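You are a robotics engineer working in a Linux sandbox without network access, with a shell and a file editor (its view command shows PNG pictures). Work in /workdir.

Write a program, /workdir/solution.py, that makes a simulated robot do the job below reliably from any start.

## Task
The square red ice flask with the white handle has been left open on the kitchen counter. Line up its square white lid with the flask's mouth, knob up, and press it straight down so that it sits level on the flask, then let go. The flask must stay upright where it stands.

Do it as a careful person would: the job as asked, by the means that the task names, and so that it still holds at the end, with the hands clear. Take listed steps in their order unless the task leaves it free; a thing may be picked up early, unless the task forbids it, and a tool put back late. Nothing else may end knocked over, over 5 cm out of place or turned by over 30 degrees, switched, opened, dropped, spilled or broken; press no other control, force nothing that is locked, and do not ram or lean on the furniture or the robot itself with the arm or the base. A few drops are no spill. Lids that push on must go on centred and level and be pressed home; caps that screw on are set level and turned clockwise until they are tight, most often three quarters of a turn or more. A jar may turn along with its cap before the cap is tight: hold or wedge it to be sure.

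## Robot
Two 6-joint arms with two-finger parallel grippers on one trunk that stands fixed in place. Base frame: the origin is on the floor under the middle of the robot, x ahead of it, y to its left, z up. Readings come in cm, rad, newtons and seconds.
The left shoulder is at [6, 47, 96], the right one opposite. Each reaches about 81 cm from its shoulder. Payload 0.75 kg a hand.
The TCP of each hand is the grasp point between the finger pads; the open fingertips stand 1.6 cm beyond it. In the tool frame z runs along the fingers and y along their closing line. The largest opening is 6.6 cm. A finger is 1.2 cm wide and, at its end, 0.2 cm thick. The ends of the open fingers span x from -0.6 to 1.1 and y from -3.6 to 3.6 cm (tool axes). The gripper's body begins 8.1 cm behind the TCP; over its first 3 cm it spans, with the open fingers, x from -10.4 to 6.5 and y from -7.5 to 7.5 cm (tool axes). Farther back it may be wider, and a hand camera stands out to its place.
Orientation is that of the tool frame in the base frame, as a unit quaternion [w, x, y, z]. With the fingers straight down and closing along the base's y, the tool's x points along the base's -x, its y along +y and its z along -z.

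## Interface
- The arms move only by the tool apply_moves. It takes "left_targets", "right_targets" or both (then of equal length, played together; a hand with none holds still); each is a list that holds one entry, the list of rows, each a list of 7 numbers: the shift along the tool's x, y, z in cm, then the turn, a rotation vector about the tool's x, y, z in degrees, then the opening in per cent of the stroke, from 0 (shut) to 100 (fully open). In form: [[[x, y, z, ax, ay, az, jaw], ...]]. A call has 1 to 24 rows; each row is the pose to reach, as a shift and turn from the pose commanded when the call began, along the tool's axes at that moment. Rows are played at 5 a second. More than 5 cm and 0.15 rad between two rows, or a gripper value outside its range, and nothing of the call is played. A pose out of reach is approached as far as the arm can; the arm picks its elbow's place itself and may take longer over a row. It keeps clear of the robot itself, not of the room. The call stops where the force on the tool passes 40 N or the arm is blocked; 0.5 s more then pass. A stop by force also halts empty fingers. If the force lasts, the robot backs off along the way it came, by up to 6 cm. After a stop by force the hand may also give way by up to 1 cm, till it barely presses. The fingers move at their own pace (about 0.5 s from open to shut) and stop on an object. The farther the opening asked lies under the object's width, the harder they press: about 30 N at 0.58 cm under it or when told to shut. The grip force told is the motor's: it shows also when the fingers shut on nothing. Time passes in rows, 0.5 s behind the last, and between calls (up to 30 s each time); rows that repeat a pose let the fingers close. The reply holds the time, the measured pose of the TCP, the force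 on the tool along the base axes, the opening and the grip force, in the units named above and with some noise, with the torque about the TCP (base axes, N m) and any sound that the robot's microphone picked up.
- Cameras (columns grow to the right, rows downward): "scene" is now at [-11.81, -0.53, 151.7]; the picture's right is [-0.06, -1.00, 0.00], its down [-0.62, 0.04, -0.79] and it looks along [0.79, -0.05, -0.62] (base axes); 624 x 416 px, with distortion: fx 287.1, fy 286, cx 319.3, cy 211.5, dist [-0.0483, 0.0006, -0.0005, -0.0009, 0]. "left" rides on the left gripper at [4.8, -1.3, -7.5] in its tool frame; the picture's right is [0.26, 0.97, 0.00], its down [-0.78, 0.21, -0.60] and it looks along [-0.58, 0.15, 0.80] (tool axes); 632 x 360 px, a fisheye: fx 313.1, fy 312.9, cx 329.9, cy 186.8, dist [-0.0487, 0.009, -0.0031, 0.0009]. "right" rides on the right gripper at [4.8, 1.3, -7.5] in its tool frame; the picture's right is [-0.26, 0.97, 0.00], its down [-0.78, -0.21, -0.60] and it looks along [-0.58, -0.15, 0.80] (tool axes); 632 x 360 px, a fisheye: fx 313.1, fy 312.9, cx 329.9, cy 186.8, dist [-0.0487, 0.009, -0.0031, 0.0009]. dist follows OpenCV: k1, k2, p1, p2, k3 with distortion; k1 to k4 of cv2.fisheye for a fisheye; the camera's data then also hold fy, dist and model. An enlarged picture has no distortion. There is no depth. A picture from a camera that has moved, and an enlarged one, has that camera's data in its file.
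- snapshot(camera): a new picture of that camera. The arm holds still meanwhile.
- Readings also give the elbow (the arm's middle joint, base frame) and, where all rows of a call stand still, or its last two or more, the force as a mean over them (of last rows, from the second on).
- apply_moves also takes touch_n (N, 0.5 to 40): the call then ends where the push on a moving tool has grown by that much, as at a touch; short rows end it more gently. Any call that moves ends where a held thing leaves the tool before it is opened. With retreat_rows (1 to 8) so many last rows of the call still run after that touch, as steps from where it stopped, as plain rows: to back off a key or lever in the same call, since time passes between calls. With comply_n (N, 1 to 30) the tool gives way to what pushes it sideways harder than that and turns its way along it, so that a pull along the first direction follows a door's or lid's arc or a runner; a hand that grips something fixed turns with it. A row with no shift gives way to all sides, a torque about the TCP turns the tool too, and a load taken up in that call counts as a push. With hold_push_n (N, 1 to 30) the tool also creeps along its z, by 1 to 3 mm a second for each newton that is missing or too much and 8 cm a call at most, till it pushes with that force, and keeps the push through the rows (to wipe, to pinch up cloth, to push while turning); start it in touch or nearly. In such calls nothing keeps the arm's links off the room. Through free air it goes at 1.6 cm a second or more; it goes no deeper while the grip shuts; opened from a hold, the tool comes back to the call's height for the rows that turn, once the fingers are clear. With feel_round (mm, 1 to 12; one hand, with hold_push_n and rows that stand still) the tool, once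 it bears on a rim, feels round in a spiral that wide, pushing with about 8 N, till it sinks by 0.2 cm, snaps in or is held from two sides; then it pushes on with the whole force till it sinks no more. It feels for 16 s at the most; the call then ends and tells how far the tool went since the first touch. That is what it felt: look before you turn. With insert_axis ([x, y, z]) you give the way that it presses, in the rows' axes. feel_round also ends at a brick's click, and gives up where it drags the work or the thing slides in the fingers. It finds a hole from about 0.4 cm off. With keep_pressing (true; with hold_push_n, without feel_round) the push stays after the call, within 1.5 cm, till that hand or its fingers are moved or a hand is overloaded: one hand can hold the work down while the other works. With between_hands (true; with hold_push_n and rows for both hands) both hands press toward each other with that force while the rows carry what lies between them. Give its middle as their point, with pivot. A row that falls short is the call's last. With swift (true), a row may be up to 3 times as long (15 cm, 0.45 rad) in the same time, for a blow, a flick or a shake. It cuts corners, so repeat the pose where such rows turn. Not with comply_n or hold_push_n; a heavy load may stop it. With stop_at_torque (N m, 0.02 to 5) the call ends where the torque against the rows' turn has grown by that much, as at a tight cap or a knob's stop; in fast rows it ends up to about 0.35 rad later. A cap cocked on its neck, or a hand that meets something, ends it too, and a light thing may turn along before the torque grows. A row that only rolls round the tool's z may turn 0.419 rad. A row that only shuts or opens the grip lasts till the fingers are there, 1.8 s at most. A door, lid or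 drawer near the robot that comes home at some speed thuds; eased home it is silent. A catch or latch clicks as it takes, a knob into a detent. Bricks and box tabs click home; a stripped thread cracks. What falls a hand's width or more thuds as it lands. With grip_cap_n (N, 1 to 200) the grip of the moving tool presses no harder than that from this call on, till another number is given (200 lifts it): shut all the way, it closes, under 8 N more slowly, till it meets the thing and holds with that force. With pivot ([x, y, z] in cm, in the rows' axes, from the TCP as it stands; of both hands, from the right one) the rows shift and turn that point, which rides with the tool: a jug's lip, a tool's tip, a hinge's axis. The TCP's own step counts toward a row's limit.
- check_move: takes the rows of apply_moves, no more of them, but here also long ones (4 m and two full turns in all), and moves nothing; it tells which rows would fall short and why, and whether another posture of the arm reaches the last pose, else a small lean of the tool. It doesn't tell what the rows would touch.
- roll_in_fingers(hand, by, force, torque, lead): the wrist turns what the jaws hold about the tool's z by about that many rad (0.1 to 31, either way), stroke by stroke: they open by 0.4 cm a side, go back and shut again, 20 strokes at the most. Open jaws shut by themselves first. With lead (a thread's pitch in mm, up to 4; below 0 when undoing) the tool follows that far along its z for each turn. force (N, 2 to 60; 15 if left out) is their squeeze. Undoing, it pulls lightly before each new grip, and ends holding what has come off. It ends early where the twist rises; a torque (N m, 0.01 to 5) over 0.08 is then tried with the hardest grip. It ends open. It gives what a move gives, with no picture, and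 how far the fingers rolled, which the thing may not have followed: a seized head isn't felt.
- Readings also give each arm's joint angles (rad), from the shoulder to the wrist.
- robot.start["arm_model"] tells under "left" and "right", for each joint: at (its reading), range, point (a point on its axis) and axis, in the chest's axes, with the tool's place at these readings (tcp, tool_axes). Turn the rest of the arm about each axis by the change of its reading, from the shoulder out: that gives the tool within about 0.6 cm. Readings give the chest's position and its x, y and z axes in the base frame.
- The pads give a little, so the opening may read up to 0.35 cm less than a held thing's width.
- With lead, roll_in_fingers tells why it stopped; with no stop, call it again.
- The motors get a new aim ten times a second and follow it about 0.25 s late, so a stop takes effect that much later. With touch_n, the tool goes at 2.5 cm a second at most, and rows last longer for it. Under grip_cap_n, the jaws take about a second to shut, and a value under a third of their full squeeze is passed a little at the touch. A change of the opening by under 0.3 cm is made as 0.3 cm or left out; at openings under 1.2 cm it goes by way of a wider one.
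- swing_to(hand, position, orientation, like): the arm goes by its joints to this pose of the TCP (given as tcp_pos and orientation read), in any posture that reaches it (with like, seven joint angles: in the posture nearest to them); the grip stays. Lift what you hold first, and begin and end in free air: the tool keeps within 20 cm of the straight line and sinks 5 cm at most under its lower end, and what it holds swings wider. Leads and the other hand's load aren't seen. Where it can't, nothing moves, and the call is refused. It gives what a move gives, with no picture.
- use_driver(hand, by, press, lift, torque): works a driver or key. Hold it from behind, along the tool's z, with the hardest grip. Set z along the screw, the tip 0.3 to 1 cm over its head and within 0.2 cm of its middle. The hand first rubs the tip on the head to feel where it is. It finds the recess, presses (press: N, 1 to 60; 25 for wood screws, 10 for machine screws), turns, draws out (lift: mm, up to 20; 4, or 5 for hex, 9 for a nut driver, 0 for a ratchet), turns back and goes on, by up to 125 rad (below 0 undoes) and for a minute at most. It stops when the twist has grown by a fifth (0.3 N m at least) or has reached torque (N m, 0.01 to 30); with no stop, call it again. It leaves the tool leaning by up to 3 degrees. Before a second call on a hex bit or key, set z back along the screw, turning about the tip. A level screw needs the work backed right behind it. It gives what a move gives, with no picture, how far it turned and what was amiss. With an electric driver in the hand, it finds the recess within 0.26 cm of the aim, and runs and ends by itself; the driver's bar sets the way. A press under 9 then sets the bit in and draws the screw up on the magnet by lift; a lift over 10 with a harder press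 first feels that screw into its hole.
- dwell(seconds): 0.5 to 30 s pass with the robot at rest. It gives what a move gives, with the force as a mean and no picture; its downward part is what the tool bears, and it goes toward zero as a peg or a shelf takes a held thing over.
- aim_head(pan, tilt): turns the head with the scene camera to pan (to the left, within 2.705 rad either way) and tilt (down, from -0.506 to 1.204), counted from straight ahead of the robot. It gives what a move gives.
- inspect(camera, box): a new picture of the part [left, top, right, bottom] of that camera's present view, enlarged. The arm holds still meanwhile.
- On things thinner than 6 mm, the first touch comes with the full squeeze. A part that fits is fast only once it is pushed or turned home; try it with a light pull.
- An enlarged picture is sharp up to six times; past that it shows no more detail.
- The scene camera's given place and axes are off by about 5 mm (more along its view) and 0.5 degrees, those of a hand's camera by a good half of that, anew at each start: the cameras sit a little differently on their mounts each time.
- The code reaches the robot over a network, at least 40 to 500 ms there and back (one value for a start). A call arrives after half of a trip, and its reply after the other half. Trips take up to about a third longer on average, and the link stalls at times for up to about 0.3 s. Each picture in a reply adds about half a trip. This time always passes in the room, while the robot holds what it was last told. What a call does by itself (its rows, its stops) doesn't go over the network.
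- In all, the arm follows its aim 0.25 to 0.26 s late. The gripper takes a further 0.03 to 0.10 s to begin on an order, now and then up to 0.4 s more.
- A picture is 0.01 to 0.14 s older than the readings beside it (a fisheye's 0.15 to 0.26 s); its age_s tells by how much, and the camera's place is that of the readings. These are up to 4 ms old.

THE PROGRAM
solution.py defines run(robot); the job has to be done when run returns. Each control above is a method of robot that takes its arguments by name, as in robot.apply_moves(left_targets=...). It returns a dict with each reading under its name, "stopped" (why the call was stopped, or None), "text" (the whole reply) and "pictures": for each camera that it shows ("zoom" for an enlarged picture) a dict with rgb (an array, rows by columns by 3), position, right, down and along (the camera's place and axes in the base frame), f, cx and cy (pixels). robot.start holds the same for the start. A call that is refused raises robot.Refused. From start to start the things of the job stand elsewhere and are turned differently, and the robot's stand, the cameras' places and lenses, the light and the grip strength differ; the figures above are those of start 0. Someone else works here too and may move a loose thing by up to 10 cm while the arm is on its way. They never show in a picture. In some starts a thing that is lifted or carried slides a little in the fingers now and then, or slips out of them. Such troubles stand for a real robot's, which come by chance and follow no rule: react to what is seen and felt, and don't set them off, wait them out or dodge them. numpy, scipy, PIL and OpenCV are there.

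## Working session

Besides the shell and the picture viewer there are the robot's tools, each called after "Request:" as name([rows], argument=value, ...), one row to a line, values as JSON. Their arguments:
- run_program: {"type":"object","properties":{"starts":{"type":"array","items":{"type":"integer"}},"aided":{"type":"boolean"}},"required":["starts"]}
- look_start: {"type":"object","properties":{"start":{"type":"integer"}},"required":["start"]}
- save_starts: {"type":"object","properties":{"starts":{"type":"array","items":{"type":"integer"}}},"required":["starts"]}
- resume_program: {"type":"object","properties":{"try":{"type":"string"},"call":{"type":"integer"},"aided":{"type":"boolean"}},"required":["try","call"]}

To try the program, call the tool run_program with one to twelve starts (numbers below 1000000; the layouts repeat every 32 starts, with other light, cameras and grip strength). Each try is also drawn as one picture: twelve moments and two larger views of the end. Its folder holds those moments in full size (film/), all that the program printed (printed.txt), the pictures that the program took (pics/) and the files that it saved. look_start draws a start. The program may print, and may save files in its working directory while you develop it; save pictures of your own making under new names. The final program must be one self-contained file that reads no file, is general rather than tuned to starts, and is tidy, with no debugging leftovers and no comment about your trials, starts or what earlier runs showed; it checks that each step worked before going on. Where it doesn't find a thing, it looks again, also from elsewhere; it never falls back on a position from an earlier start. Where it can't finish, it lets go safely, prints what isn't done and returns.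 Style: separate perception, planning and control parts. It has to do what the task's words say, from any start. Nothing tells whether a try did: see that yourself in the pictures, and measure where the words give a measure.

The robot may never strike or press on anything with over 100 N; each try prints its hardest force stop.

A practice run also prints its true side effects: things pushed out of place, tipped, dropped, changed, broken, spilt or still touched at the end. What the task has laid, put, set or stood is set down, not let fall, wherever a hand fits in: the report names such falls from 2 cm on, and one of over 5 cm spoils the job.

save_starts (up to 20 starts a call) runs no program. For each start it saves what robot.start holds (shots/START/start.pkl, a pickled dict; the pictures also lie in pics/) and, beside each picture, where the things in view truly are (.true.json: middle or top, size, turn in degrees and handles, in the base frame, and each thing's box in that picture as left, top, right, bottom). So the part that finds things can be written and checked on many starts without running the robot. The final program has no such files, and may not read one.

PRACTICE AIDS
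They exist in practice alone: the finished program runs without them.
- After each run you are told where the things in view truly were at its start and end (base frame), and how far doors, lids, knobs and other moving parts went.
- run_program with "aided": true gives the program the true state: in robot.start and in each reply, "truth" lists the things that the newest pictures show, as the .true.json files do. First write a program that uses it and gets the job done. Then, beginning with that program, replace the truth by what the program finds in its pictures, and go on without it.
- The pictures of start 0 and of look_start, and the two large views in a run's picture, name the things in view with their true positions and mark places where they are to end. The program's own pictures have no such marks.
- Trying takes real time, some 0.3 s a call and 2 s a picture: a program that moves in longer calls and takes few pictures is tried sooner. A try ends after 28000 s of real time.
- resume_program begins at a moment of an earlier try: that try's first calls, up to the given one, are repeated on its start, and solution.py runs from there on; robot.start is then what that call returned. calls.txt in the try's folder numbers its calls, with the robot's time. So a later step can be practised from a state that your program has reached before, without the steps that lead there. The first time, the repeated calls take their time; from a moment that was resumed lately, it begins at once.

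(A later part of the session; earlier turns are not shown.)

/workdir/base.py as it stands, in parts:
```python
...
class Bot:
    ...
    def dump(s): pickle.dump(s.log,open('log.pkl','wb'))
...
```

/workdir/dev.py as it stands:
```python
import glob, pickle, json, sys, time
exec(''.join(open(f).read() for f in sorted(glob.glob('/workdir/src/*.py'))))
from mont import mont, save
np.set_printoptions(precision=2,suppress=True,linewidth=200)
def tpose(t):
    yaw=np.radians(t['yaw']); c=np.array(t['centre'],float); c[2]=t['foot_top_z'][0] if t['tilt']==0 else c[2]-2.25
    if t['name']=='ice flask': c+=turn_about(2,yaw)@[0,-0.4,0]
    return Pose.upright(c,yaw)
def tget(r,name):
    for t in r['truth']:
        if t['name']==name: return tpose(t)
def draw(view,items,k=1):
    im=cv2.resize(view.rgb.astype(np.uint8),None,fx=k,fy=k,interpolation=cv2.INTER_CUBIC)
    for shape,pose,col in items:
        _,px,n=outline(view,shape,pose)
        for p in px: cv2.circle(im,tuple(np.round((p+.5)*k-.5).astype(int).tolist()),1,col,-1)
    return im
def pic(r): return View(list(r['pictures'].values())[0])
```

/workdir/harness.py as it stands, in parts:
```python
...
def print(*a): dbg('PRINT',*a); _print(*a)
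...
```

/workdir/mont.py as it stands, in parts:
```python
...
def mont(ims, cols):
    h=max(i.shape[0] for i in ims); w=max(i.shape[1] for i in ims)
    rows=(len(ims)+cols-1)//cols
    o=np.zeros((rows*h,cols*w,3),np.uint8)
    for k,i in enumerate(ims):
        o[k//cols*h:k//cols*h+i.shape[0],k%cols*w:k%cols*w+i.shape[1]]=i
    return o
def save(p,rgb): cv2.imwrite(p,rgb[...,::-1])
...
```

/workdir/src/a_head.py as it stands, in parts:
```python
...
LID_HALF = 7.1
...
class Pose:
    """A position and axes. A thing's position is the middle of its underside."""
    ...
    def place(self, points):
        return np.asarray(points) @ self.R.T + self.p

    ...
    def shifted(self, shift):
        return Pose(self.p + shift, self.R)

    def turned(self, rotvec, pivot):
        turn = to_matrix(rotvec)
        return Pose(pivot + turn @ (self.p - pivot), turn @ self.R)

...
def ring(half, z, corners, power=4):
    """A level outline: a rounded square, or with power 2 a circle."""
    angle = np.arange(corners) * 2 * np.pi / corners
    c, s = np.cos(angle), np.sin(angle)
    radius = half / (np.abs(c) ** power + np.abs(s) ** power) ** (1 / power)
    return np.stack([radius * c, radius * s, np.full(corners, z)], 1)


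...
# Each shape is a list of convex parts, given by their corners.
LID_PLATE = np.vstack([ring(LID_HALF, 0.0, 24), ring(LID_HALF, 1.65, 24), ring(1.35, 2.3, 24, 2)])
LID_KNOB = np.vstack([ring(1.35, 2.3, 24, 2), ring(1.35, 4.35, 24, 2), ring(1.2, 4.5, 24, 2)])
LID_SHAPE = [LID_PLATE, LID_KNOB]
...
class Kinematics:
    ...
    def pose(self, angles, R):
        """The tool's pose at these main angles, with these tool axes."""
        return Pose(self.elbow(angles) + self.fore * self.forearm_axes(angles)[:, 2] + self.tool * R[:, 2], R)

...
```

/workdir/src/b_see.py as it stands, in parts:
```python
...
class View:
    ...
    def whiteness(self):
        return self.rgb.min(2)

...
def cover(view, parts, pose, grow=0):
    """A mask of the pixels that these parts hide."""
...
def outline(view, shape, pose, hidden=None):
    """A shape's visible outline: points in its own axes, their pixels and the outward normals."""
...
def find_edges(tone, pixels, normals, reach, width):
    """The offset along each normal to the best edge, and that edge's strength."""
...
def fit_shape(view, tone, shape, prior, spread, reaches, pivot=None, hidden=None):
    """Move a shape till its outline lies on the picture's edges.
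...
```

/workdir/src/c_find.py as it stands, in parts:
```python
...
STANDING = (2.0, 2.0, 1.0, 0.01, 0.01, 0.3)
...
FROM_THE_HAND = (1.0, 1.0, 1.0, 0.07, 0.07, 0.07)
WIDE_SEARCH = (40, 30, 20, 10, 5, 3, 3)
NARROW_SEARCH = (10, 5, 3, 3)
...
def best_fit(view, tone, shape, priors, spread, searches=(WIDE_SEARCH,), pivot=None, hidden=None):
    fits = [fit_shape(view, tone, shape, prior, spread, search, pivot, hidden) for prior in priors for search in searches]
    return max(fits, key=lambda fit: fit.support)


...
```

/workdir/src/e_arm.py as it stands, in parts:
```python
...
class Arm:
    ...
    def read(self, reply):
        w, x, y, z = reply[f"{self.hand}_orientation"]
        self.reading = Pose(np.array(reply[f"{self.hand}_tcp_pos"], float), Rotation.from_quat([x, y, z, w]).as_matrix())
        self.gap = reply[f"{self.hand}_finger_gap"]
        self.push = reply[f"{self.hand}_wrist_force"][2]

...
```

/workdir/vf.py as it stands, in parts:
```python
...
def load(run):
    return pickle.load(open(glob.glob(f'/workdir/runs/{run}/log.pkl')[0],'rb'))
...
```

View /workdir/view/a.png

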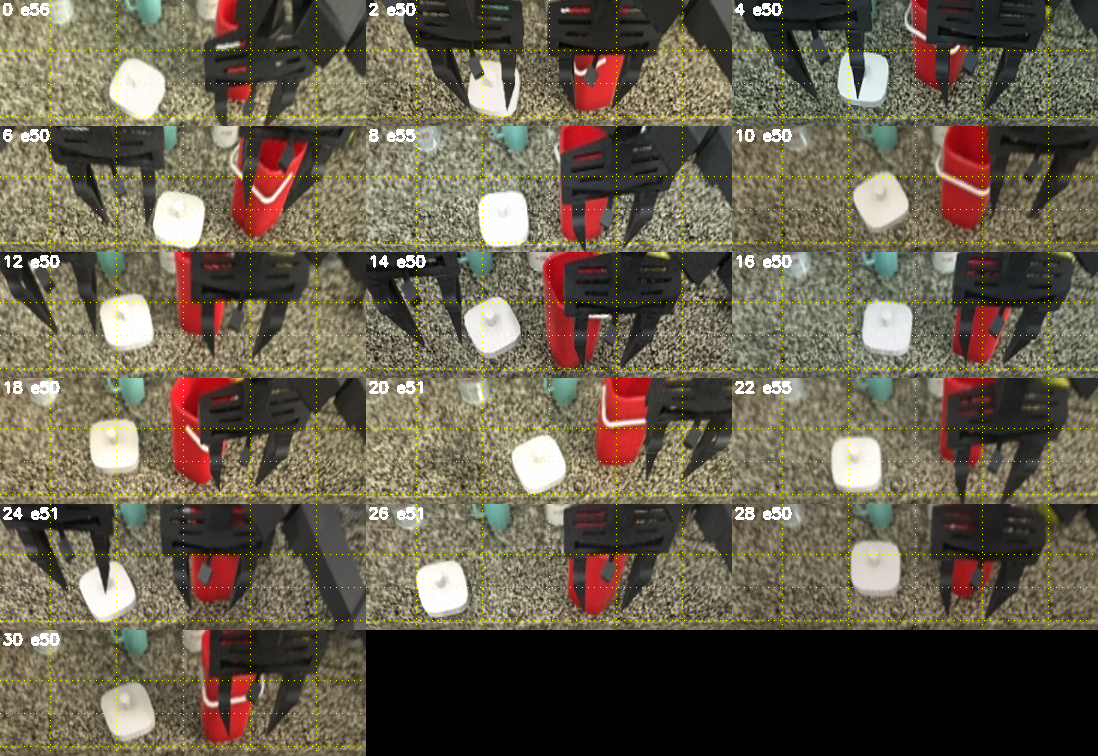

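```bash
cd /workdir && for s in 0 8 20; do echo == $s; grep -v truth runs/012_start$s/dbg.txt | grep -E "fit lid|calib|PLAN|PRINT" | cut -c1-150 | head -34; done
```

```text
== 0
    fit lid pic 5 sup 1.00 [62.7  13.6  84.96] yaw -28.6 tilt 0.3 d [ 0.2   0.1  -0.04]
PLAN left head -60 pitch 40 turn 31 goal [59.5   3.5  85.05] yaw 2.6 tilt 0.0 closes False cost 0.2
    fit lid pic 8 sup 0.96 [62.78 13.92 85.61] yaw -24.7 tilt 3.2 d [0.08 0.32 0.66]
    calib [-0.11  0.54  0.44] [-0.9 -2.1 -4.6]
    fit lid pic 10 sup 0.73 [62.58 14.18 85.46] yaw -24.7 tilt 2.8 d [ 0.02  0.3  -0.02]
    calib [-0.12  0.77  0.45] [-1.5 -1.7 -4.3]
    calib [-0.12  0.77  1.24] [-1.5 -1.7 -4.3]
    fit lid pic 20 sup 1.00 [60.13  4.1  88.4 ] yaw 4.5 tilt 3.2 d [0.71 0.61 0.39]
    calib [-0.67  0.23  0.85] [ 1.5  0.1 -4.6]
    fit lid pic 25 sup 1.00 [59.32  3.46 86.05] yaw 2.2 tilt 0.4 d [-0.17 -0.06 -0.09]
    calib [-0.52  0.29  0.94] [ 1.3 -0.3 -4.7]
    fit lid pic 36 sup 1.00 [59.28  3.64 85.14] yaw 2.0 tilt 0.0 d [0.28 0.14 0.14]
PLAN right head 30 pitch 28 turn -15 goal [ 66.77 -15.15 100.05] yaw -13.1 tilt 0.0 closes True cost 2.0
    fit lid pic 40 sup 0.96 [58.59  2.37 84.43] yaw -3.7 tilt 9.7 d [-0.69 -1.28 -0.71]
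    calib [ 0.27 -1.87 -0.23] [-2.7  2.3 10.6]
    fit lid pic 42 sup 0.64 [59.87  1.45 84.84] yaw -2.2 tilt 9.4 d [ 0.89 -0.98 -0.11]
PRINT Trying again: the lid isn't where it was.
    fit lid pic 50 sup 1.00 [59.28  3.64 85.14] yaw 2.0 tilt 0.0 d [0.28 0.14 0.14]
PLAN right head 30 pitch 28 turn -15 goal [ 66.77 -15.15 100.05] yaw -13.1 tilt 0.0 closes True cost 2.0
    fit lid pic 54 sup 1.00 [58.76  2.47 84.86] yaw -4.0 tilt 9.6 d [-0.05  0.16  0.21]
    calib [ 0.13 -1.72 -0.09] [-2.7  2.  10.8]
    fit lid pic 56 sup 0.66 [59.61  1.57 84.74] yaw -3.2 tilt 9.3 d [ 0.85 -1.17 -0.39]
PRINT Trying again: the lid isn't where it was.
    fit lid pic 64 sup 1.00 [59.28  3.64 85.14] yaw 2.0 tilt 0.0 d [0.28 0.14 0.14]
PLAN right head 30 pitch 28 turn -15 goal [ 66.77 -15.15 100.05] yaw -13.1 tilt 0.0 closes True cost 2.0
    fit lid pic 68 sup 1.00 [58.68  2.45 84.83] yaw -4.0 tilt 9.6 d [-0.04 -0.08 -0.02]
    calib [ 0.09 -1.77 -0.09] [-2.5  2.  10.8]
    fit lid pic 70 sup 0.59 [59.53  1.62 84.86] yaw -2.3 tilt 8.5 d [ 0.78 -1.   -0.23]
PRINT Trying again: the lid isn't where it was.
    fit lid pic 78 sup 1.00 [59.28  3.64 85.14] yaw 2.0 tilt 0.0 d [0.28 0.14 0.14]
PLAN right head 30 pitch 28 turn -15 goal [ 66.77 -15.15 100.05] yaw -13.1 tilt 0.0 closes True cost 2.0
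    fit lid pic 82 sup 1.00 [58.74  2.48 84.83] yaw -3.9 tilt 9.7 d [ 0.02  0.04 -0.04]
    calib [ 0.15 -1.74 -0.11] [-2.6  2.2 10.8]
    fit lid pic 84 sup 0.66 [59.66  1.56 84.78] yaw -3.0 tilt 9.3 d [ 0.86 -1.09 -0.29]
== 8
    fit lid pic 5 sup 0.97 [61.09 13.43 85.01] yaw 4.9 tilt 0.4 d [ 0.59 -0.57  0.01]
PLAN left head -53 pitch 25 turn 4 goal [ 58.85  -6.24 100.15] yaw 8.5 tilt 0.0 closes False cost 13.6
    fit lid pic 8 sup 0.78 [62.04 12.84 85.3 ] yaw 9.0 tilt 2.6 d [ 0.95 -0.59  0.29]
    calib [ 0.08 -1.21  0.26] [-5.  -0.2 -0.9]
    fit lid pic 10 sup 0.41 [61.44 12.7  85.24] yaw 9.5 tilt 1.5 d [ 0.01  0.29 -0.04]
PRINT Trying again: the lid isn't where it was.
    fit lid pic 17 sup 0.97 [61.08 13.43 85.01] yaw 4.8 tilt 0.4 d [ 0.58 -0.57  0.01]
PLAN left head -53 pitch 25 turn 4 goal [ 58.85  -6.24 100.15] yaw 8.5 tilt 0.0 closes False cost 13.6
    fit lid pic 20 sup 0.82 [61.89 13.01 85.39] yaw 8.7 tilt 2.4 d [-0.07  0.18  0.06]
    calib [ 0.03 -0.88  0.24] [-4.5 -0.9 -1.1]
    fit lid pic 22 sup 0.39 [61.81 12.68 84.97] yaw 9.2 tilt 1.9 d [ 0.41  0.03 -0.32]
PRINT Trying again: the lid isn't where it was.
    fit lid pic 29 sup 0.97 [61.09 13.43 85.01] yaw 4.9 tilt 0.4 d [ 0.59 -0.57  0.01]
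PLAN left head -53 pitch 25 turn 4 goal [ 58.85  -6.24 100.15] yaw 8.5 tilt 0.0 closes False cost 13.6
    fit lid pic 32 sup 1.00 [61.76 13.66 85.53] yaw 7.2 tilt 1.7 d [-0.13  0.63  0.12]
    calib [0.21 0.13 0.3 ] [-2.3 -1.6 -1.1]
    fit lid pic 34 sup 0.49 [61.14 14.4  85.  ] yaw 8.8 tilt 3.3 d [-0.33  0.89 -0.38]
PRINT Trying again: the lid isn't where it was.
    fit lid pic 41 sup 0.97 [61.09 13.43 85.01] yaw 4.9 tilt 0.4 d [ 0.59 -0.57  0.01]
PLAN left head -53 pitch 25 turn 4 goal [ 58.85  -6.24 100.15] yaw 8.5 tilt 0.0 closes False cost 13.6
    fit lid pic 44 sup 0.96 [61.75 13.73 85.41] yaw 7.6 tilt 1.4 d [-0.04  0.08 -0.12]
    calib [0.18 0.17 0.22] [-2.5 -1.3 -1.5]
    fit lid pic 46 sup 0.54 [61.63 13.77 85.1 ] yaw 11.7 tilt 2.1 d [ 0.21  0.22 -0.19]
PRINT Trying again: the lid isn't where it was.
    fit lid pic 53 sup 0.97 [61.09 13.43 85.01] yaw 4.9 tilt 0.4 d [ 0.59 -0.57  0.01]
PLAN left head -53 pitch 25 turn 4 goal [ 58.85  -6.24 100.15] yaw 8.5 tilt 0.0 closes False cost 13.6
    fit lid pic 56 sup 0.97 [61.74 13.74 85.54] yaw 7.4 tilt 1.4 d [-0.01  0.01  0.14]
    calib [0.21 0.22 0.35] [-2.2 -1.4 -1.4]
    fit lid pic 58 sup 0.53 [61.2  14.34 85.03] yaw 9.3 tilt 3.0 d [-0.24  0.77 -0.39]
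PRINT Trying again: the lid isn't where it was.
PRINT The flask is not closed: row 10 steps farther than a row can; nothing moved.
== 20
    fit lid pic 5 sup 1.00 [59.62  3.   84.03] yaw 25.2 tilt 0.4 d [ 1.02 -0.5  -0.97]
PLAN right head 37 pitch 35 turn -19 goal [ 66.68 -20.36  98.92] yaw 6.7 tilt 0.0 closes True cost 3.1
    fit lid pic 9 sup 0.95 [58.69  2.83 84.57] yaw 25.2 tilt 0.8 d [-0.93 -0.17  0.54]
    calib [-1.11 -0.17  0.43] [ 0.5 -1.  -0.5]
    fit lid pic 11 sup 0.28 [58.97  2.69 84.45] yaw 25.6 tilt 1.6 d [ 0.33 -0.13 -0.06]
PRINT Trying again: the lid isn't where it was.
    fit lid pic 18 sup 1.00 [65.67  0.01 83.94] yaw 23.7 tilt 0.3 d [ 1.57 -0.49 -1.06]
PLAN right head 24 pitch 31 turn -17 goal [ 66.69 -20.36  98.92] yaw 6.8 tilt 0.0 closes True cost 13.2
    fit lid pic 22 sup 0.99 [63.94  0.27 84.75] yaw 23.9 tilt 0.9 d [-0.82  0.47  0.25]
    calib [-1.91  0.18  0.66] [-0.  -1.2 -0.3]
    fit lid pic 24 sup 0.68 [63.93  0.27 84.74] yaw 23.4 tilt 1.3 d [0.04 0.05 0.1 ]
    calib [-1.85  0.16  0.75] [-0.1 -1.4  0.7]
    calib [-1.85  0.16  1.62] [-0.1 -1.4  0.7]
    fit lid pic 34 sup 0.95 [ 66.24 -20.47 102.43] yaw 5.9 tilt 1.4 d [-0.09  0.26 -0.15]
    calib [-1.75 -0.1   1.77] [-0.4 -1.2  0.5]
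    fit lid pic 39 sup 0.99 [ 66.87 -20.58 100.51] yaw 6.5 tilt 0.3 d [ 0.03 -0.    0.02]
    calib [-1.77 -0.1   1.74] [-0.5 -1.1  0.4]
    fit lid pic 44 sup 1.00 [ 66.67 -20.27 100.23] yaw 7.2 tilt 0.5 d [-0.04  0.01  0.01]
    calib [-1.73 -0.11  1.74] [-0.4 -1.1  0.5]
    fit lid pic 47 sup 1.00 [ 66.68 -20.48  98.93] yaw 7.0 tilt 0.2 d [ 0.07 -0.03  0.01]
    calib [-1.8  -0.07  1.76] [-0.4 -1.1  0.5]
```

```bash
cd /workdir && python3 vf.py 3 012_start0:40 012_start0:42 012_start8:8 012_start8:10 012_start8:34 012_start20:11
```

```text
(no output)
```

View /workdir/view/a.png

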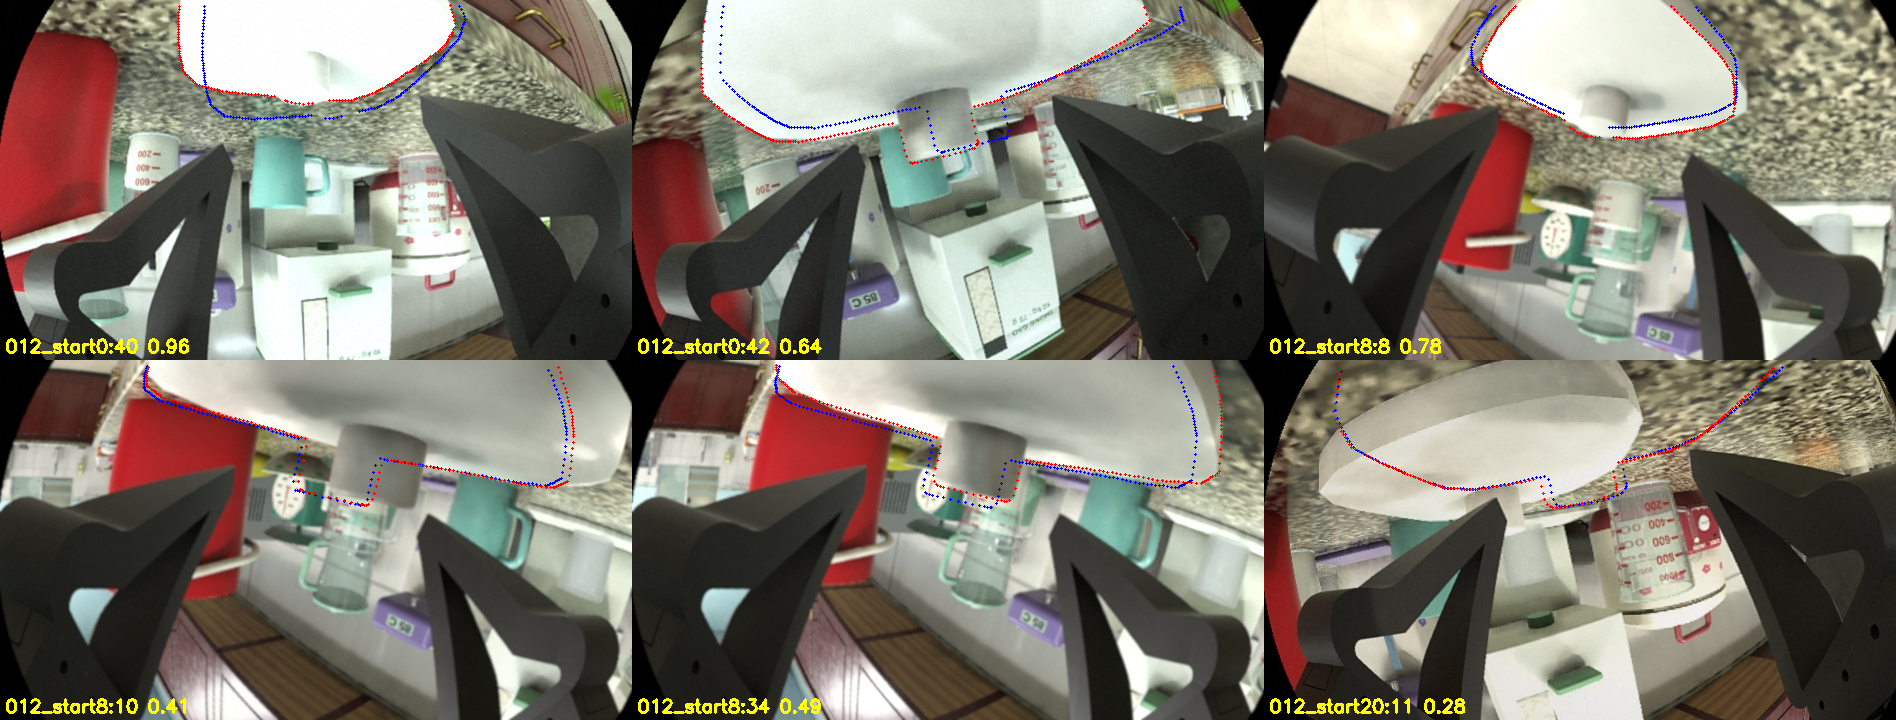

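```bash
cd /workdir && cat > t2.py <<'E'
from dev import *
import dev
def cases(pat):
    out=[]
    for f in sorted(glob.glob(f'runs/{pat}/log.pkl')):
        log,fits=pickle.load(open(f,'rb')); n=0
        for ft in fits:
            name,kw,r=log[ft['pic']]
            if name=='snapshot' and kw['camera']!='scene':
                n+=1
                if n>6: break
                out.append((f.split('/')[1],ft['pic'],pic(r),Pose(*ft['prior']),np.array(r[kw['camera']+'_tcp_pos']),ft['support']))
    return out
def plate_only(view,prior):
    return cover(view,[LID_KNOB],prior,4)
def around(p,d): return [p]+[p.shifted(d*np.array([np.cos(a),np.sin(a),0])) for a in np.arange(6)*np.pi/3]
def one(c):
    run,k,v,prior,tcp,s0=c; t0=time.time(); tone=v.whiteness()
    a=best_fit(v,tone,LID_SHAPE,around(prior,1.5),FROM_THE_HAND,(WIDE_SEARCH,),tcp); t1=time.time()
    b=best_fit(v,tone,[LID_PLATE],around(prior,1.5),FROM_THE_HAND,(WIDE_SEARCH,),tcp)
    kn=lambda f:f.pose.place([0,0,3.8])-prior.place([0,0,3.8])
    return '%s:%d old %.2f | multi %.2f %s | plate %.2f %s  %.1fs'%(run,k,s0,a.support,kn(a),b.support,kn(b),t1-t0),draw(v,[(LID_SHAPE,a.pose,(255,0,0)),(LID_SHAPE,b.pose,(0,255,0))])
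if __name__=='__main__':
    cs=cases('01[12]_*'); res=[one(c) for c in cs]
    print('\n'.join(r[0] for r in res)); pickle.dump([r[1] for r in res],open('/tmp/ims.pkl','wb'))
E
nproc; python3 t2.py
```

```text
2Traceback (most recent call last):
  File "/workdir/t2.py", line 24, in <module>
    cs=cases('01[12]_*'); res=[one(c) for c in cs]
  File "/workdir/t2.py", line 12, in cases
    out.append((f.split('/')[1],ft['pic'],pic(r),Pose(*ft['prior']),np.array(r[kw['camera']+'_tcp_pos']),ft['support']))
                                                                             ~^^^^^^^^^^^^^^^^^^^^^^^^^
KeyError: 'left_tcp_pos'
```

```bash
cd /workdir && sed -i "s/np.array(r\[kw\['camera'\]+'_tcp_pos'\])/np.array(log[ft['pic']-1][2][kw['camera']+'_tcp_pos'])/" t2.py && python3 t2.py
```

```text
011_start1:8 old 0.46 | multi 0.98 [ 2.39 -3.66 -0.41] | plate 0.92 [ 2.39 -3.67 -0.42]  0.2s
011_start1:18 old 0.84 | multi 0.94 [ 1.46 -0.81 -0.36] | plate 0.95 [ 1.45 -0.81 -0.36]  0.2s
011_start1:20 old 0.73 | multi 0.78 [0.4  0.06 0.3 ] | plate 0.72 [0.37 0.12 0.25]  0.2s
011_start1:45 old 1.00 | multi 1.00 [ 1.24 -0.45 -1.08] | plate 0.93 [ 1.23 -0.46 -1.08]  0.2s
011_start1:47 old 0.69 | multi 0.70 [ 0.14 -0.02  0.33] | plate 0.64 [ 0.14 -0.02  0.33]  0.2s
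011_start6:9 old 1.00 | multi 0.99 [ 0.61 -1.24 -0.77] | plate 0.97 [ 0.57 -1.24 -0.77]  0.2s
011_start6:11 old 0.77 | multi 0.77 [0.25 0.18 0.31] | plate 0.71 [0.23 0.15 0.26]  0.2s
012_start0:8 old 0.96 | multi 0.96 [0.15 0.52 0.65] | plate 0.92 [0.11 0.52 0.63]  0.2s
012_start0:10 old 0.73 | multi 0.75 [ 0.25  0.21 -0.06] | plate 0.69 [ 0.14  0.28 -0.07]  0.2s
012_start0:40 old 0.96 | multi 0.98 [-0.25 -1.76 -0.76] | plate 0.92 [-0.29 -1.77 -0.77]  0.2s
012_start0:42 old 0.64 | multi 0.64 [ 0.7  -0.99 -0.1 ] | plate 0.67 [ 0.4  -0.74  0.03]  0.2s
012_start0:54 old 1.00 | multi 1.00 [-0.07  0.14  0.21] | plate 0.92 [-0.09  0.14  0.2 ]  0.2s
012_start0:56 old 0.66 | multi 0.71 [ 0.89 -1.19 -0.42] | plate 0.62 [ 1.06 -1.31 -0.49]  0.2s
012_start11:8 old 0.91 | multi 0.93 [-0.01  0.87  0.14] | plate 0.90 [-0.02  0.87  0.14]  0.2s
012_start11:10 old 0.76 | multi 0.76 [ 0.22  0.4  -0.69] | plate 0.68 [ 1.24  0.32 -0.78]  0.2s
012_start20:9 old 0.95 | multi 0.95 [-1.01 -0.17  0.54] | plate 0.87 [-1.04 -0.18  0.53]  0.2s
012_start20:11 old 0.28 | multi 0.41 [ 0.36 -1.77  0.62] | plate 0.49 [ 0.1  -1.76  1.12]  0.2s
012_start20:22 old 0.99 | multi 0.99 [-0.82  0.44  0.25] | plate 0.91 [-0.84  0.44  0.24]  0.2s
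012_start20:24 old 0.68 | multi 0.68 [ 0.05 -0.01  0.1 ] | plate 0.63 [0.02 0.   0.09]  0.2s
012_start3:8 old 1.00 | multi 1.00 [ 0.68 -0.08 -0.8 ] | plate 0.90 [ 0.66 -0.09 -0.81]  0.2s
012_start3:10 old 0.64 | multi 0.64 [0.02 0.69 0.26] | plate 0.59 [0.02 0.68 0.26]  0.2s
012_start3:30 old 1.00 | multi 1.00 [-0.11 -0.79 -0.9 ] | plate 0.94 [-0.11 -0.79 -0.9 ]  0.2s
012_start3:32 old 0.74 | multi 0.75 [0.09 0.55 0.37] | plate 0.65 [0.13 0.6  0.36]  0.2s
012_start8:8 old 0.78 | multi 0.97 [0.66 0.36 0.45] | plate 0.91 [0.67 0.36 0.45]  0.2s
012_start8:10 old 0.41 | multi 0.54 [-0.47  2.07 -0.19] | plate 0.56 [-0.38  2.13 -0.18]  0.2s
012_start8:20 old 0.82 | multi 0.83 [-0.11  0.21  0.07] | plate 0.85 [-0.11  0.21  0.05]  0.2s
012_start8:22 old 0.39 | multi 0.61 [-0.45  1.92 -0.3 ] | plate 0.58 [ 0.22  2.04 -0.29]  0.2s
012_start8:32 old 1.00 | multi 1.00 [-0.08  0.73  0.12] | plate 1.00 [-0.07  0.74  0.12]  0.2s
012_start8:34 old 0.49 | multi 0.52 [-0.45  0.96 -0.38] | plate 0.54 [ 1.39  0.51 -0.33]  0.2s
012_start9:8 old 0.99 | multi 0.99 [ 0.11  0.67 -1.29] | plate 0.99 [ 0.11  0.68 -1.3 ]  0.2s
012_start9:10 old 0.82 | multi 0.83 [0.05 0.14 0.04] | plate 0.75 [0.01 0.12 0.02]  0.2s
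012_start9:35 old 0.99 | multi 0.99 [ 0.26  0.01 -0.55] | plate 0.89 [ 0.23  0.02 -0.57]  0.2s
012_start9:37 old 0.66 | multi 0.66 [-0.21 -0.39 -0.02] | plate 0.67 [ 1.11 -0.79 -0.1 ]  0.2s
```

```bash
cd /workdir && cat > t3.py <<'E'
from t2 import *
cs=cases('01[12]_*'); want=sys.argv[1:]
ims=[]
for run,k,v,prior,tcp,s0 in cs:
    if '%s:%d'%(run[4:],k) not in want: continue
    tone=v.whiteness(); a=best_fit(v,tone,LID_SHAPE,around(prior,1.5),FROM_THE_HAND,(WIDE_SEARCH,),tcp)
    pts,px,n=outline(v,LID_SHAPE,a.pose); off,st=find_edges(tone,px,n,3,2)
    im=v.rgb.astype(np.uint8).copy()
    for p,o,s in zip(px,off,st): cv2.circle(im,tuple(np.round(p).astype(int).tolist()),2,(0,255,0) if abs(o)<1.2 and s>8 else (255,128,0) if s>8 else (255,0,0),-1)
    cv2.putText(im,'%s:%d %.2f'%(run,k,a.support),(5,230),0,0.6,(255,255,0),2); ims.append(im[:240])
save('view/a.png',mont(ims,3))
E
python3 t3.py start1:47 start0:42 start11:10 start20:24 start3:10 start8:10 start8:22 start8:34 start9:37
```

```text
(no output)
```

View /workdir/view/a.png

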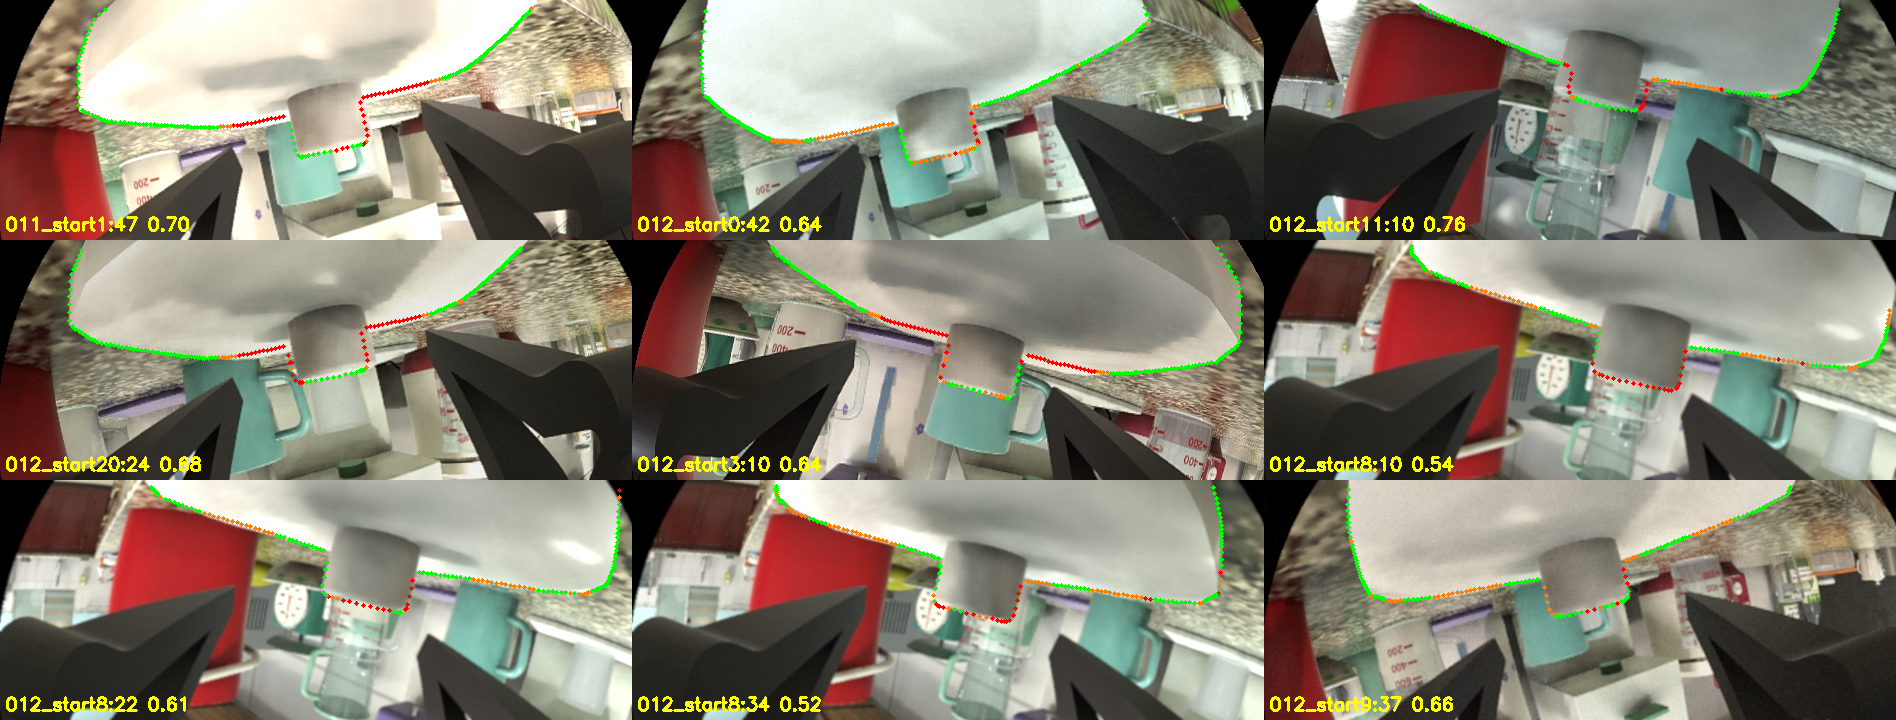

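```bash
cd /workdir && cat > t4.py <<'E'
from t2 import *
cs=[c for c in cases('01[12]_*') if c[5]<0.83 and c[5]>0.35 and (c[0],c[1]) not in (('011_start1',8),('012_start8',8),('012_start8',20))]
base=[(v,v.whiteness(),best_fit(v,v.whiteness(),LID_SHAPE,around(prior,1.5),FROM_THE_HAND,(WIDE_SEARCH,),tcp).pose,tcp) for run,k,v,prior,tcp,s0 in cs]
def shape(sk,s,h,apex,top=4.5,kr=1.35):
    return [np.vstack([ring(LID_HALF,0,24),ring(LID_HALF,sk,24),ring(LID_HALF*s,h,24),ring(1.35,apex,24,2)]),np.vstack([ring(kr,apex,24,2),ring(kr,top-.15,24,2),ring(kr-.15,top,24,2)])]
def score(a):
    sh=shape(*a); return np.mean([fit_shape(v,t,sh,p,FROM_THE_HAND,(10,10,5,3,3),tcp).support for v,t,p,tcp in base])
if __name__=='__main__':
    from multiprocessing import Pool
    grid=[(sk,s,h,max(h+0.02,ap)) for sk in (1.5,1.65) for s in (0.3,0.5,0.7,0.85) for h in (1.9,2.1,2.3,2.5,2.7) for ap in (2.3,2.6,2.9) if ap>=h-0.25]
    r=Pool(2).map(score,grid)
    for k in np.argsort(r)[::-1][:14]: print(grid[k],round(r[k],3))
    print(score((1.65,.5,1.9,2.3)))
E
time python3 t4.py
```

```text
(1.65, 0.7, 2.5, 2.6) 0.844
(1.65, 0.7, 2.5, 2.52) 0.844
(1.5, 0.7, 2.3, 2.32) 0.842
(1.65, 0.7, 2.5, 2.9) 0.842
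(1.5, 0.7, 2.3, 2.6) 0.841
(1.5, 0.7, 2.3, 2.9) 0.837
(1.65, 0.85, 2.1, 2.9) 0.792
(1.65, 0.85, 2.1, 2.6) 0.786
(1.65, 0.85, 2.1, 2.3) 0.785
(1.65, 0.7, 2.3, 2.9) 0.777
(1.65, 0.7, 2.3, 2.32) 0.774
(1.65, 0.7, 2.3, 2.6) 0.773
(1.5, 0.7, 2.5, 2.52) 0.748
(1.5, 0.7, 2.5, 2.6) 0.748
0.6843598704163726
real	0m19.072s
user	0m32.874s
sys	0m0.151s
```

```bash
cd /workdir && cat > t5.py <<'E'
from t4 import *
# head close-ups of the lying lid
heads=[]
for f in sorted(glob.glob('runs/01[12]_*/log.pkl')):
    log,fits=pickle.load(open(f,'rb')); ft=[x for x in fits if x['kind']=='lid'][0]; v=pic(log[ft['pic']][2]); heads.append((v,v.whiteness(),Pose(*ft['pose'])))
def rms(v,t,sh,p,spread,piv):
    f=fit_shape(v,t,sh,p,spread,(10,5,3,3),piv); pts,px,n=outline(v,sh,f.pose); off,st=find_edges(t,px,n,4,2); ok=st>12
    return np.mean(np.minimum(off[ok]**2,4)),f.support
def sc(a):
    sh=shape(*a); return np.r_[np.mean([rms(v,t,sh,p,FROM_THE_HAND,tcp) for v,t,p,tcp in base],0),np.mean([rms(v,t,sh,p,STANDING,None) for v,t,p in heads],0)]
if __name__=='__main__':
    a=np.array([1.6,0.7,2.42,2.45,4.5,1.35]); st=np.array([.08,.04,.08,.15,.1,.04]); f=lambda a:(lambda r:r[0]+2*r[2])(sc(tuple(a)))
    best=f(a)
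    for it in range(5):
        for i in range(6):
            for sg in (1,-1):
                b=a.copy(); b[i]+=sg*st[i]; b[3]=max(b[3],b[2]); r=f(b)
                if r<best: best,a=r,b; break
        st*=0.75; print(a,best,sc(tuple(a)))
    print(sc((1.65,.5,1.9,2.3)))
E
time python3 t5.py
```

```text
[1.6  0.7  2.42 2.6  4.5  1.39] 0.3104783497047885 [0.13 0.93 0.09 0.98]
[1.6  0.7  2.42 2.71 4.5  1.42] 0.293581657078012 [0.11 0.94 0.09 0.98]
[1.6  0.7  2.42 2.8  4.5  1.42] 0.287375772400874 [0.1  0.94 0.09 0.98]
[1.6  0.7  2.42 2.8  4.5  1.42] 0.287375772400874 [0.1  0.94 0.09 0.98]
[1.6  0.7  2.42 2.8  4.5  1.42] 0.287375772400874 [0.1  0.94 0.09 0.98]
[0.96 0.69 0.1  0.98]
real	0m25.814s
user	0m25.464s
sys	0m0.185s
```

```bash
cd /workdir && python3 - <<'E'
import re
p='src/a_head.py'; s=open(p).read()
s=s.replace("""LID_PLATE = np.vstack([ring(LID_HALF, 0.0, 24), ring(LID_HALF, 1.65, 24), ring(1.35, 2.3, 24, 2)])
LID_KNOB = np.vstack([ring(1.35, 2.3, 24, 2), ring(1.35, 4.35, 24, 2), ring(1.2, 4.5, 24, 2)])""",
"""LID_PLATE = np.vstack([ring(LID_HALF, 0.0, 24), ring(LID_HALF, 1.6, 24), ring(5.0, 2.42, 24), ring(1.42, 2.8, 24, 2)])
LID_KNOB = np.vstack([ring(1.42, 2.8, 24, 2), ring(1.42, 4.35, 24, 2), ring(1.27, 4.5, 24, 2)])""")
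open(p,'w').write(s)
E
cat > t6.py <<'E'
from t2 import *
cs=[c for c in cases('01[12]_*') if (c[0],c[1]) not in (('011_start1',8),('012_start20',11))]
def one(i):
    run,k,v,prior,tcp,s0=cs[i]; tone=v.whiteness(); rng=np.random.default_rng(i)
    ref=best_fit(v,tone,LID_SHAPE,around(prior,1.5),FROM_THE_HAND,(WIDE_SEARCH,),tcp); kn=lambda p:p.place([0,0,3.9])
    out=[]
    for d in (1,1,2,2,2.5,2.5,4,6,8):
        a=rng.uniform(0,6.3); pr=ref.pose.turned(rng.normal(0,0.05,3),tcp).shifted([d*np.cos(a),d*np.sin(a),rng.normal(0,0.6)])
        f=best_fit(v,tone,LID_SHAPE,around(pr,1.5),FROM_THE_HAND,(WIDE_SEARCH,),tcp); e=np.linalg.norm(kn(f.pose)-kn(ref.pose))
        out.append('%s%.2f'%('.' if e<0.4 else 'X%.1f:'%e,f.support))
    return '%s:%d %.2f '%(run[4:],k,ref.support)+' '.join(out)
if __name__=='__main__':
    from multiprocessing import Pool
    print('\n'.join(Pool(2).map(one,range(len(cs)))))
E
time python3 t6.py
```

```text
start1:18 0.95 .0.93 .0.93 X0.6:0.85 .0.95 .0.93 .0.95 X0.6:0.86 X5.0:0.55 X6.0:0.20
start1:20 0.94 .0.94 .0.94 .0.94 .0.94 .0.94 .0.94 .0.82 X2.3:0.56 X5.3:0.34
start1:45 1.00 .1.00 .1.00 .1.00 .1.00 .1.00 .1.00 .1.00 X2.4:0.44 X5.9:0.28
start1:47 0.93 .0.92 X0.9:0.36 .0.92 .0.92 .0.92 X1.5:0.65 X1.0:0.58 X3.3:0.47 X6.5:0.26
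start6:9 1.00 .1.00 .1.00 .1.00 .1.00 .1.00 .1.00 X0.6:0.91 X2.2:0.74 X8.9:0.28
start6:11 0.98 .0.98 .0.98 .0.98 .0.98 .0.98 .0.98 X2.6:0.48 X3.2:0.31 X9.9:0.26
start0:8 0.97 .0.96 .0.97 .0.96 .0.97 .0.96 .0.96 X0.8:0.82 X4.6:0.56 X9.6:0.26
start0:10 0.89 .0.89 .0.89 .0.89 .0.90 .0.89 .0.89 X1.0:0.76 X6.1:0.35 X6.3:0.33
start0:40 1.00 .1.00 .1.00 .1.00 .1.00 .1.00 .1.00 .1.00 X1.9:0.67 X9.0:0.23
start0:42 0.96 .0.96 .0.97 .0.96 .0.96 .0.96 .0.96 X1.9:0.67 X3.5:0.48 X6.4:0.16
start0:54 1.00 .1.00 .1.00 .1.00 .1.00 .1.00 .1.00 .1.00 X3.1:0.54 X8.8:0.24
start0:56 0.97 .0.98 .0.98 .0.97 .0.97 .0.98 .0.97 X1.4:0.77 X2.4:0.42 X6.1:0.41
start11:8 0.93 .0.95 .0.92 .0.92 .0.96 .0.96 .0.91 .0.81 X3.0:0.57 X8.4:0.20
start11:10 0.96 .0.96 .0.96 .0.96 .0.96 .0.96 .0.96 X0.8:0.59 X6.1:0.33 X9.5:0.19
start20:9 0.96 .0.96 .0.97 .0.97 .0.96 .0.96 .0.96 .0.96 X6.0:0.21 X6.9:0.14
start20:22 0.99 .0.99 .0.99 .0.99 .0.99 .0.99 .0.99 X1.2:0.76 X4.6:0.42 X10.2:0.23
start20:24 0.96 .0.96 .0.95 .0.95 .0.96 .0.94 .0.94 X4.0:0.33 X3.0:0.43 X9.6:0.27
start3:8 1.00 .1.00 .1.00 .1.00 .1.00 .1.00 .1.00 .1.00 X1.7:0.65 X5.8:0.17
start3:10 0.99 X1.0:0.75 X2.9:0.30 X3.7:0.43 .0.99 .0.99 .1.00 X1.9:0.69 X7.6:0.15 X6.6:0.38
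start3:30 1.00 .1.00 .1.00 .1.00 .1.00 .1.00 .1.00 X0.5:0.94 X5.7:0.16 X9.2:0.13
start3:32 0.99 .0.99 .0.99 .0.99 .0.99 X0.7:0.78 .0.99 X1.1:0.65 X4.4:0.30 X5.6:0.37
start8:8 0.97 X1.1:0.79 .0.97 .0.97 X1.0:0.77 .0.97 .0.97 X1.1:0.79 X3.3:0.49 X4.6:0.45
start8:10 0.85 .0.85 .0.85 X2.1:0.47 .0.85 .0.85 X0.5:0.69 X4.5:0.20 X5.9:0.42 X9.1:0.29
start8:20 0.83 .0.82 .0.86 X0.7:0.99 X0.7:0.99 .0.82 X0.7:0.99 X0.7:0.99 X3.6:0.27 X6.5:0.32
start8:22 0.88 .0.88 .0.88 .0.88 .0.88 X0.5:0.70 .0.88 X2.4:0.52 X5.6:0.29 X6.8:0.33
start8:32 0.99 .0.99 .0.99 .1.00 .0.99 .0.99 .0.99 .1.00 X4.0:0.23 X7.9:0.26
start8:34 0.82 X0.7:0.67 .0.83 .0.82 .0.82 X3.4:0.49 .0.82 X3.1:0.38 X3.7:0.34 X9.1:0.24
start9:8 1.00 .1.00 .1.00 .1.00 .1.00 .1.00 .1.00 X1.4:0.81 X4.3:0.29 X6.0:0.46
start9:10 0.97 .0.97 .0.97 .0.97 .0.97 .0.97 .0.97 X0.8:0.73 X3.8:0.47 X5.6:0.33
start9:35 1.00 .1.00 .1.00 .1.00 .1.00 .1.00 .1.00 .1.00 X2.3:0.66 X7.1:0.33
start9:37 0.94 .0.94 .0.94 .0.94 .0.94 .0.94 .0.94 X0.5:0.57 X6.0:0.29 X6.7:0.31
real	0m29.486s
user	0m56.765s
sys	0m0.181s
```

```bash
cd /workdir && cat > t6.py <<'E'
from t2 import *
cs=[c for c in cases('01[12]_*') if (c[0],c[1]) not in (('011_start1',8),('012_start20',11))]
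def near_about(pose,step): return [pose]+[pose.shifted(step*e*[1,1,.6]) for e in np.vstack([np.eye(3),-np.eye(3)])]
def track(v,tone,pr,tcp):
    for step in (1.6,1.0,0.6):
        f=best_fit(v,tone,LID_SHAPE,near_about(pr,step),FROM_THE_HAND,(WIDE_SEARCH,NARROW_SEARCH),tcp); pr=f.pose
        if f.support>0.93: break
    return f
def one(i):
    run,k,v,prior,tcp,s0=cs[i]; tone=v.whiteness(); rng=np.random.default_rng(i)
    ref=track(v,tone,prior,tcp); kn=lambda p:p.place([0,0,3.9])
    out=[]
    for d in (1,1,2,2,2.5,2.5,4,6,8):
        a=rng.uniform(0,6.3); pr=ref.pose.turned(rng.normal(0,0.05,3),tcp).shifted([d*np.cos(a),d*np.sin(a),rng.normal(0,0.6)])
        f=track(v,tone,pr,tcp); e=np.linalg.norm(kn(f.pose)-kn(ref.pose))
        out.append('%s%.2f'%('.' if e<0.4 else 'X%.1f:'%e,f.support))
    return '%s:%d %.2f '%(run[4:],k,ref.support)+' '.join(out)
if __name__=='__main__':
    from multiprocessing import Pool
    print('\n'.join(Pool(2).map(one,range(len(cs)))))
E
time python3 t6.py
```

```text
start1:18 0.95 .0.95 .0.93 .0.95 .0.95 .0.95 .0.95 .0.95 .0.95 X8.0:0.24
start1:20 0.94 .0.94 .0.94 .0.94 .0.94 .0.94 .0.95 .0.94 .0.94 X2.7:0.48
start1:45 1.00 .1.00 .1.00 .1.00 .1.00 .1.00 .1.00 .1.00 .1.00 X3.6:0.48
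start1:47 0.93 .0.93 .0.93 .0.93 .0.94 .0.93 .0.93 .0.93 X7.1:0.42 X6.0:0.36
start6:9 1.00 .1.00 .1.00 .1.00 .1.00 .1.00 .1.00 .1.00 .1.00 X3.0:0.61
start6:11 0.98 .0.98 .0.98 .0.98 .0.98 .0.98 .0.98 .0.98 X1.5:0.67 X8.2:0.33
start0:8 0.97 .0.96 .0.97 .0.96 .0.97 .0.96 .0.96 .0.96 X6.8:0.58 X10.0:0.27
start0:10 0.91 .0.91 .0.91 .0.91 .0.91 .0.91 .0.89 .0.91 X2.4:0.51 X4.6:0.37
start0:40 1.00 .1.00 .1.00 .1.00 .1.00 .1.00 .1.00 .1.00 X1.7:0.70 X11.8:0.28
start0:42 0.96 .0.96 .0.97 .0.96 .0.97 .0.96 .0.96 .0.96 .0.97 X9.3:0.25
start0:54 1.00 .1.00 .1.00 .1.00 .1.00 .1.00 .1.00 .1.00 .1.00 X8.4:0.25
start0:56 0.97 .0.97 .0.97 .0.97 .0.97 .0.97 .0.97 .0.97 .0.97 X4.7:0.53
start11:8 0.91 .0.94 .0.96 .0.96 .0.96 .0.96 .0.95 .0.96 .0.95 X7.8:0.21
start11:10 0.96 .0.96 .0.96 .0.96 .0.96 .0.96 .0.96 .0.96 X7.0:0.40 X8.2:0.22
start20:9 0.96 .0.96 .0.97 .0.97 .0.96 .0.97 .0.96 .0.96 X6.3:0.28 X3.8:0.41
start20:22 0.99 .0.99 .0.99 .0.99 .0.99 .0.99 .0.99 .0.99 .0.99 X10.1:0.23
start20:24 0.96 .0.96 .0.95 .0.95 .0.95 .0.95 .0.94 X4.1:0.36 .0.96 X7.9:0.31
start3:8 1.00 .1.00 .1.00 .1.00 .1.00 .1.00 .1.00 .1.00 .1.00 X2.3:0.64
start3:10 0.99 .0.99 .1.00 .0.99 .0.99 .0.99 .0.99 .0.99 X6.7:0.18 X8.8:0.51
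start3:30 1.00 .1.00 .1.00 .1.00 .1.00 .1.00 .1.00 X0.5:0.93 X7.4:0.14 X9.7:0.20
start3:32 0.99 .0.99 .0.99 .0.99 .0.99 .0.99 .0.99 .0.99 X4.7:0.32 X2.7:0.64
start8:8 0.97 .0.97 .0.97 .0.98 .0.97 .0.97 .0.97 .0.97 X3.3:0.51 X3.3:0.56
start8:10 0.85 .0.85 .0.85 .0.85 .0.85 .0.85 .0.85 X3.2:0.25 X5.9:0.42 X7.6:0.39
start8:20 0.99 .0.99 .0.99 .0.99 .0.99 .0.99 .0.99 .0.99 .0.99 X5.2:0.40
start8:22 0.88 .0.88 .0.88 .0.88 .0.88 .0.88 .0.88 .0.82 X7.7:0.34 X6.8:0.39
start8:32 0.99 .1.00 .0.99 .1.00 .1.00 .0.99 .0.99 .0.99 X8.0:0.27 X4.5:0.57
start8:34 0.82 .0.82 .0.82 .0.82 .0.82 X3.4:0.53 .0.82 .0.82 X2.8:0.46 X8.0:0.25
start9:8 1.00 .1.00 .1.00 .1.00 .1.00 .1.00 .1.00 .1.00 X9.2:0.27 .1.00
start9:10 0.97 .0.97 .0.97 .0.97 .0.97 .0.97 .0.97 .0.97 X1.0:0.69 X4.3:0.43
start9:35 1.00 .1.00 .1.00 .1.00 .1.00 .1.00 .1.00 .1.00 .1.00 X7.8:0.41
start9:37 0.94 .0.94 .0.94 .0.94 .0.94 .0.94 .0.94 .0.94 X7.5:0.33 X6.9:0.31
real	1m12.234s
user	2m18.706s
sys	0m0.137s
```

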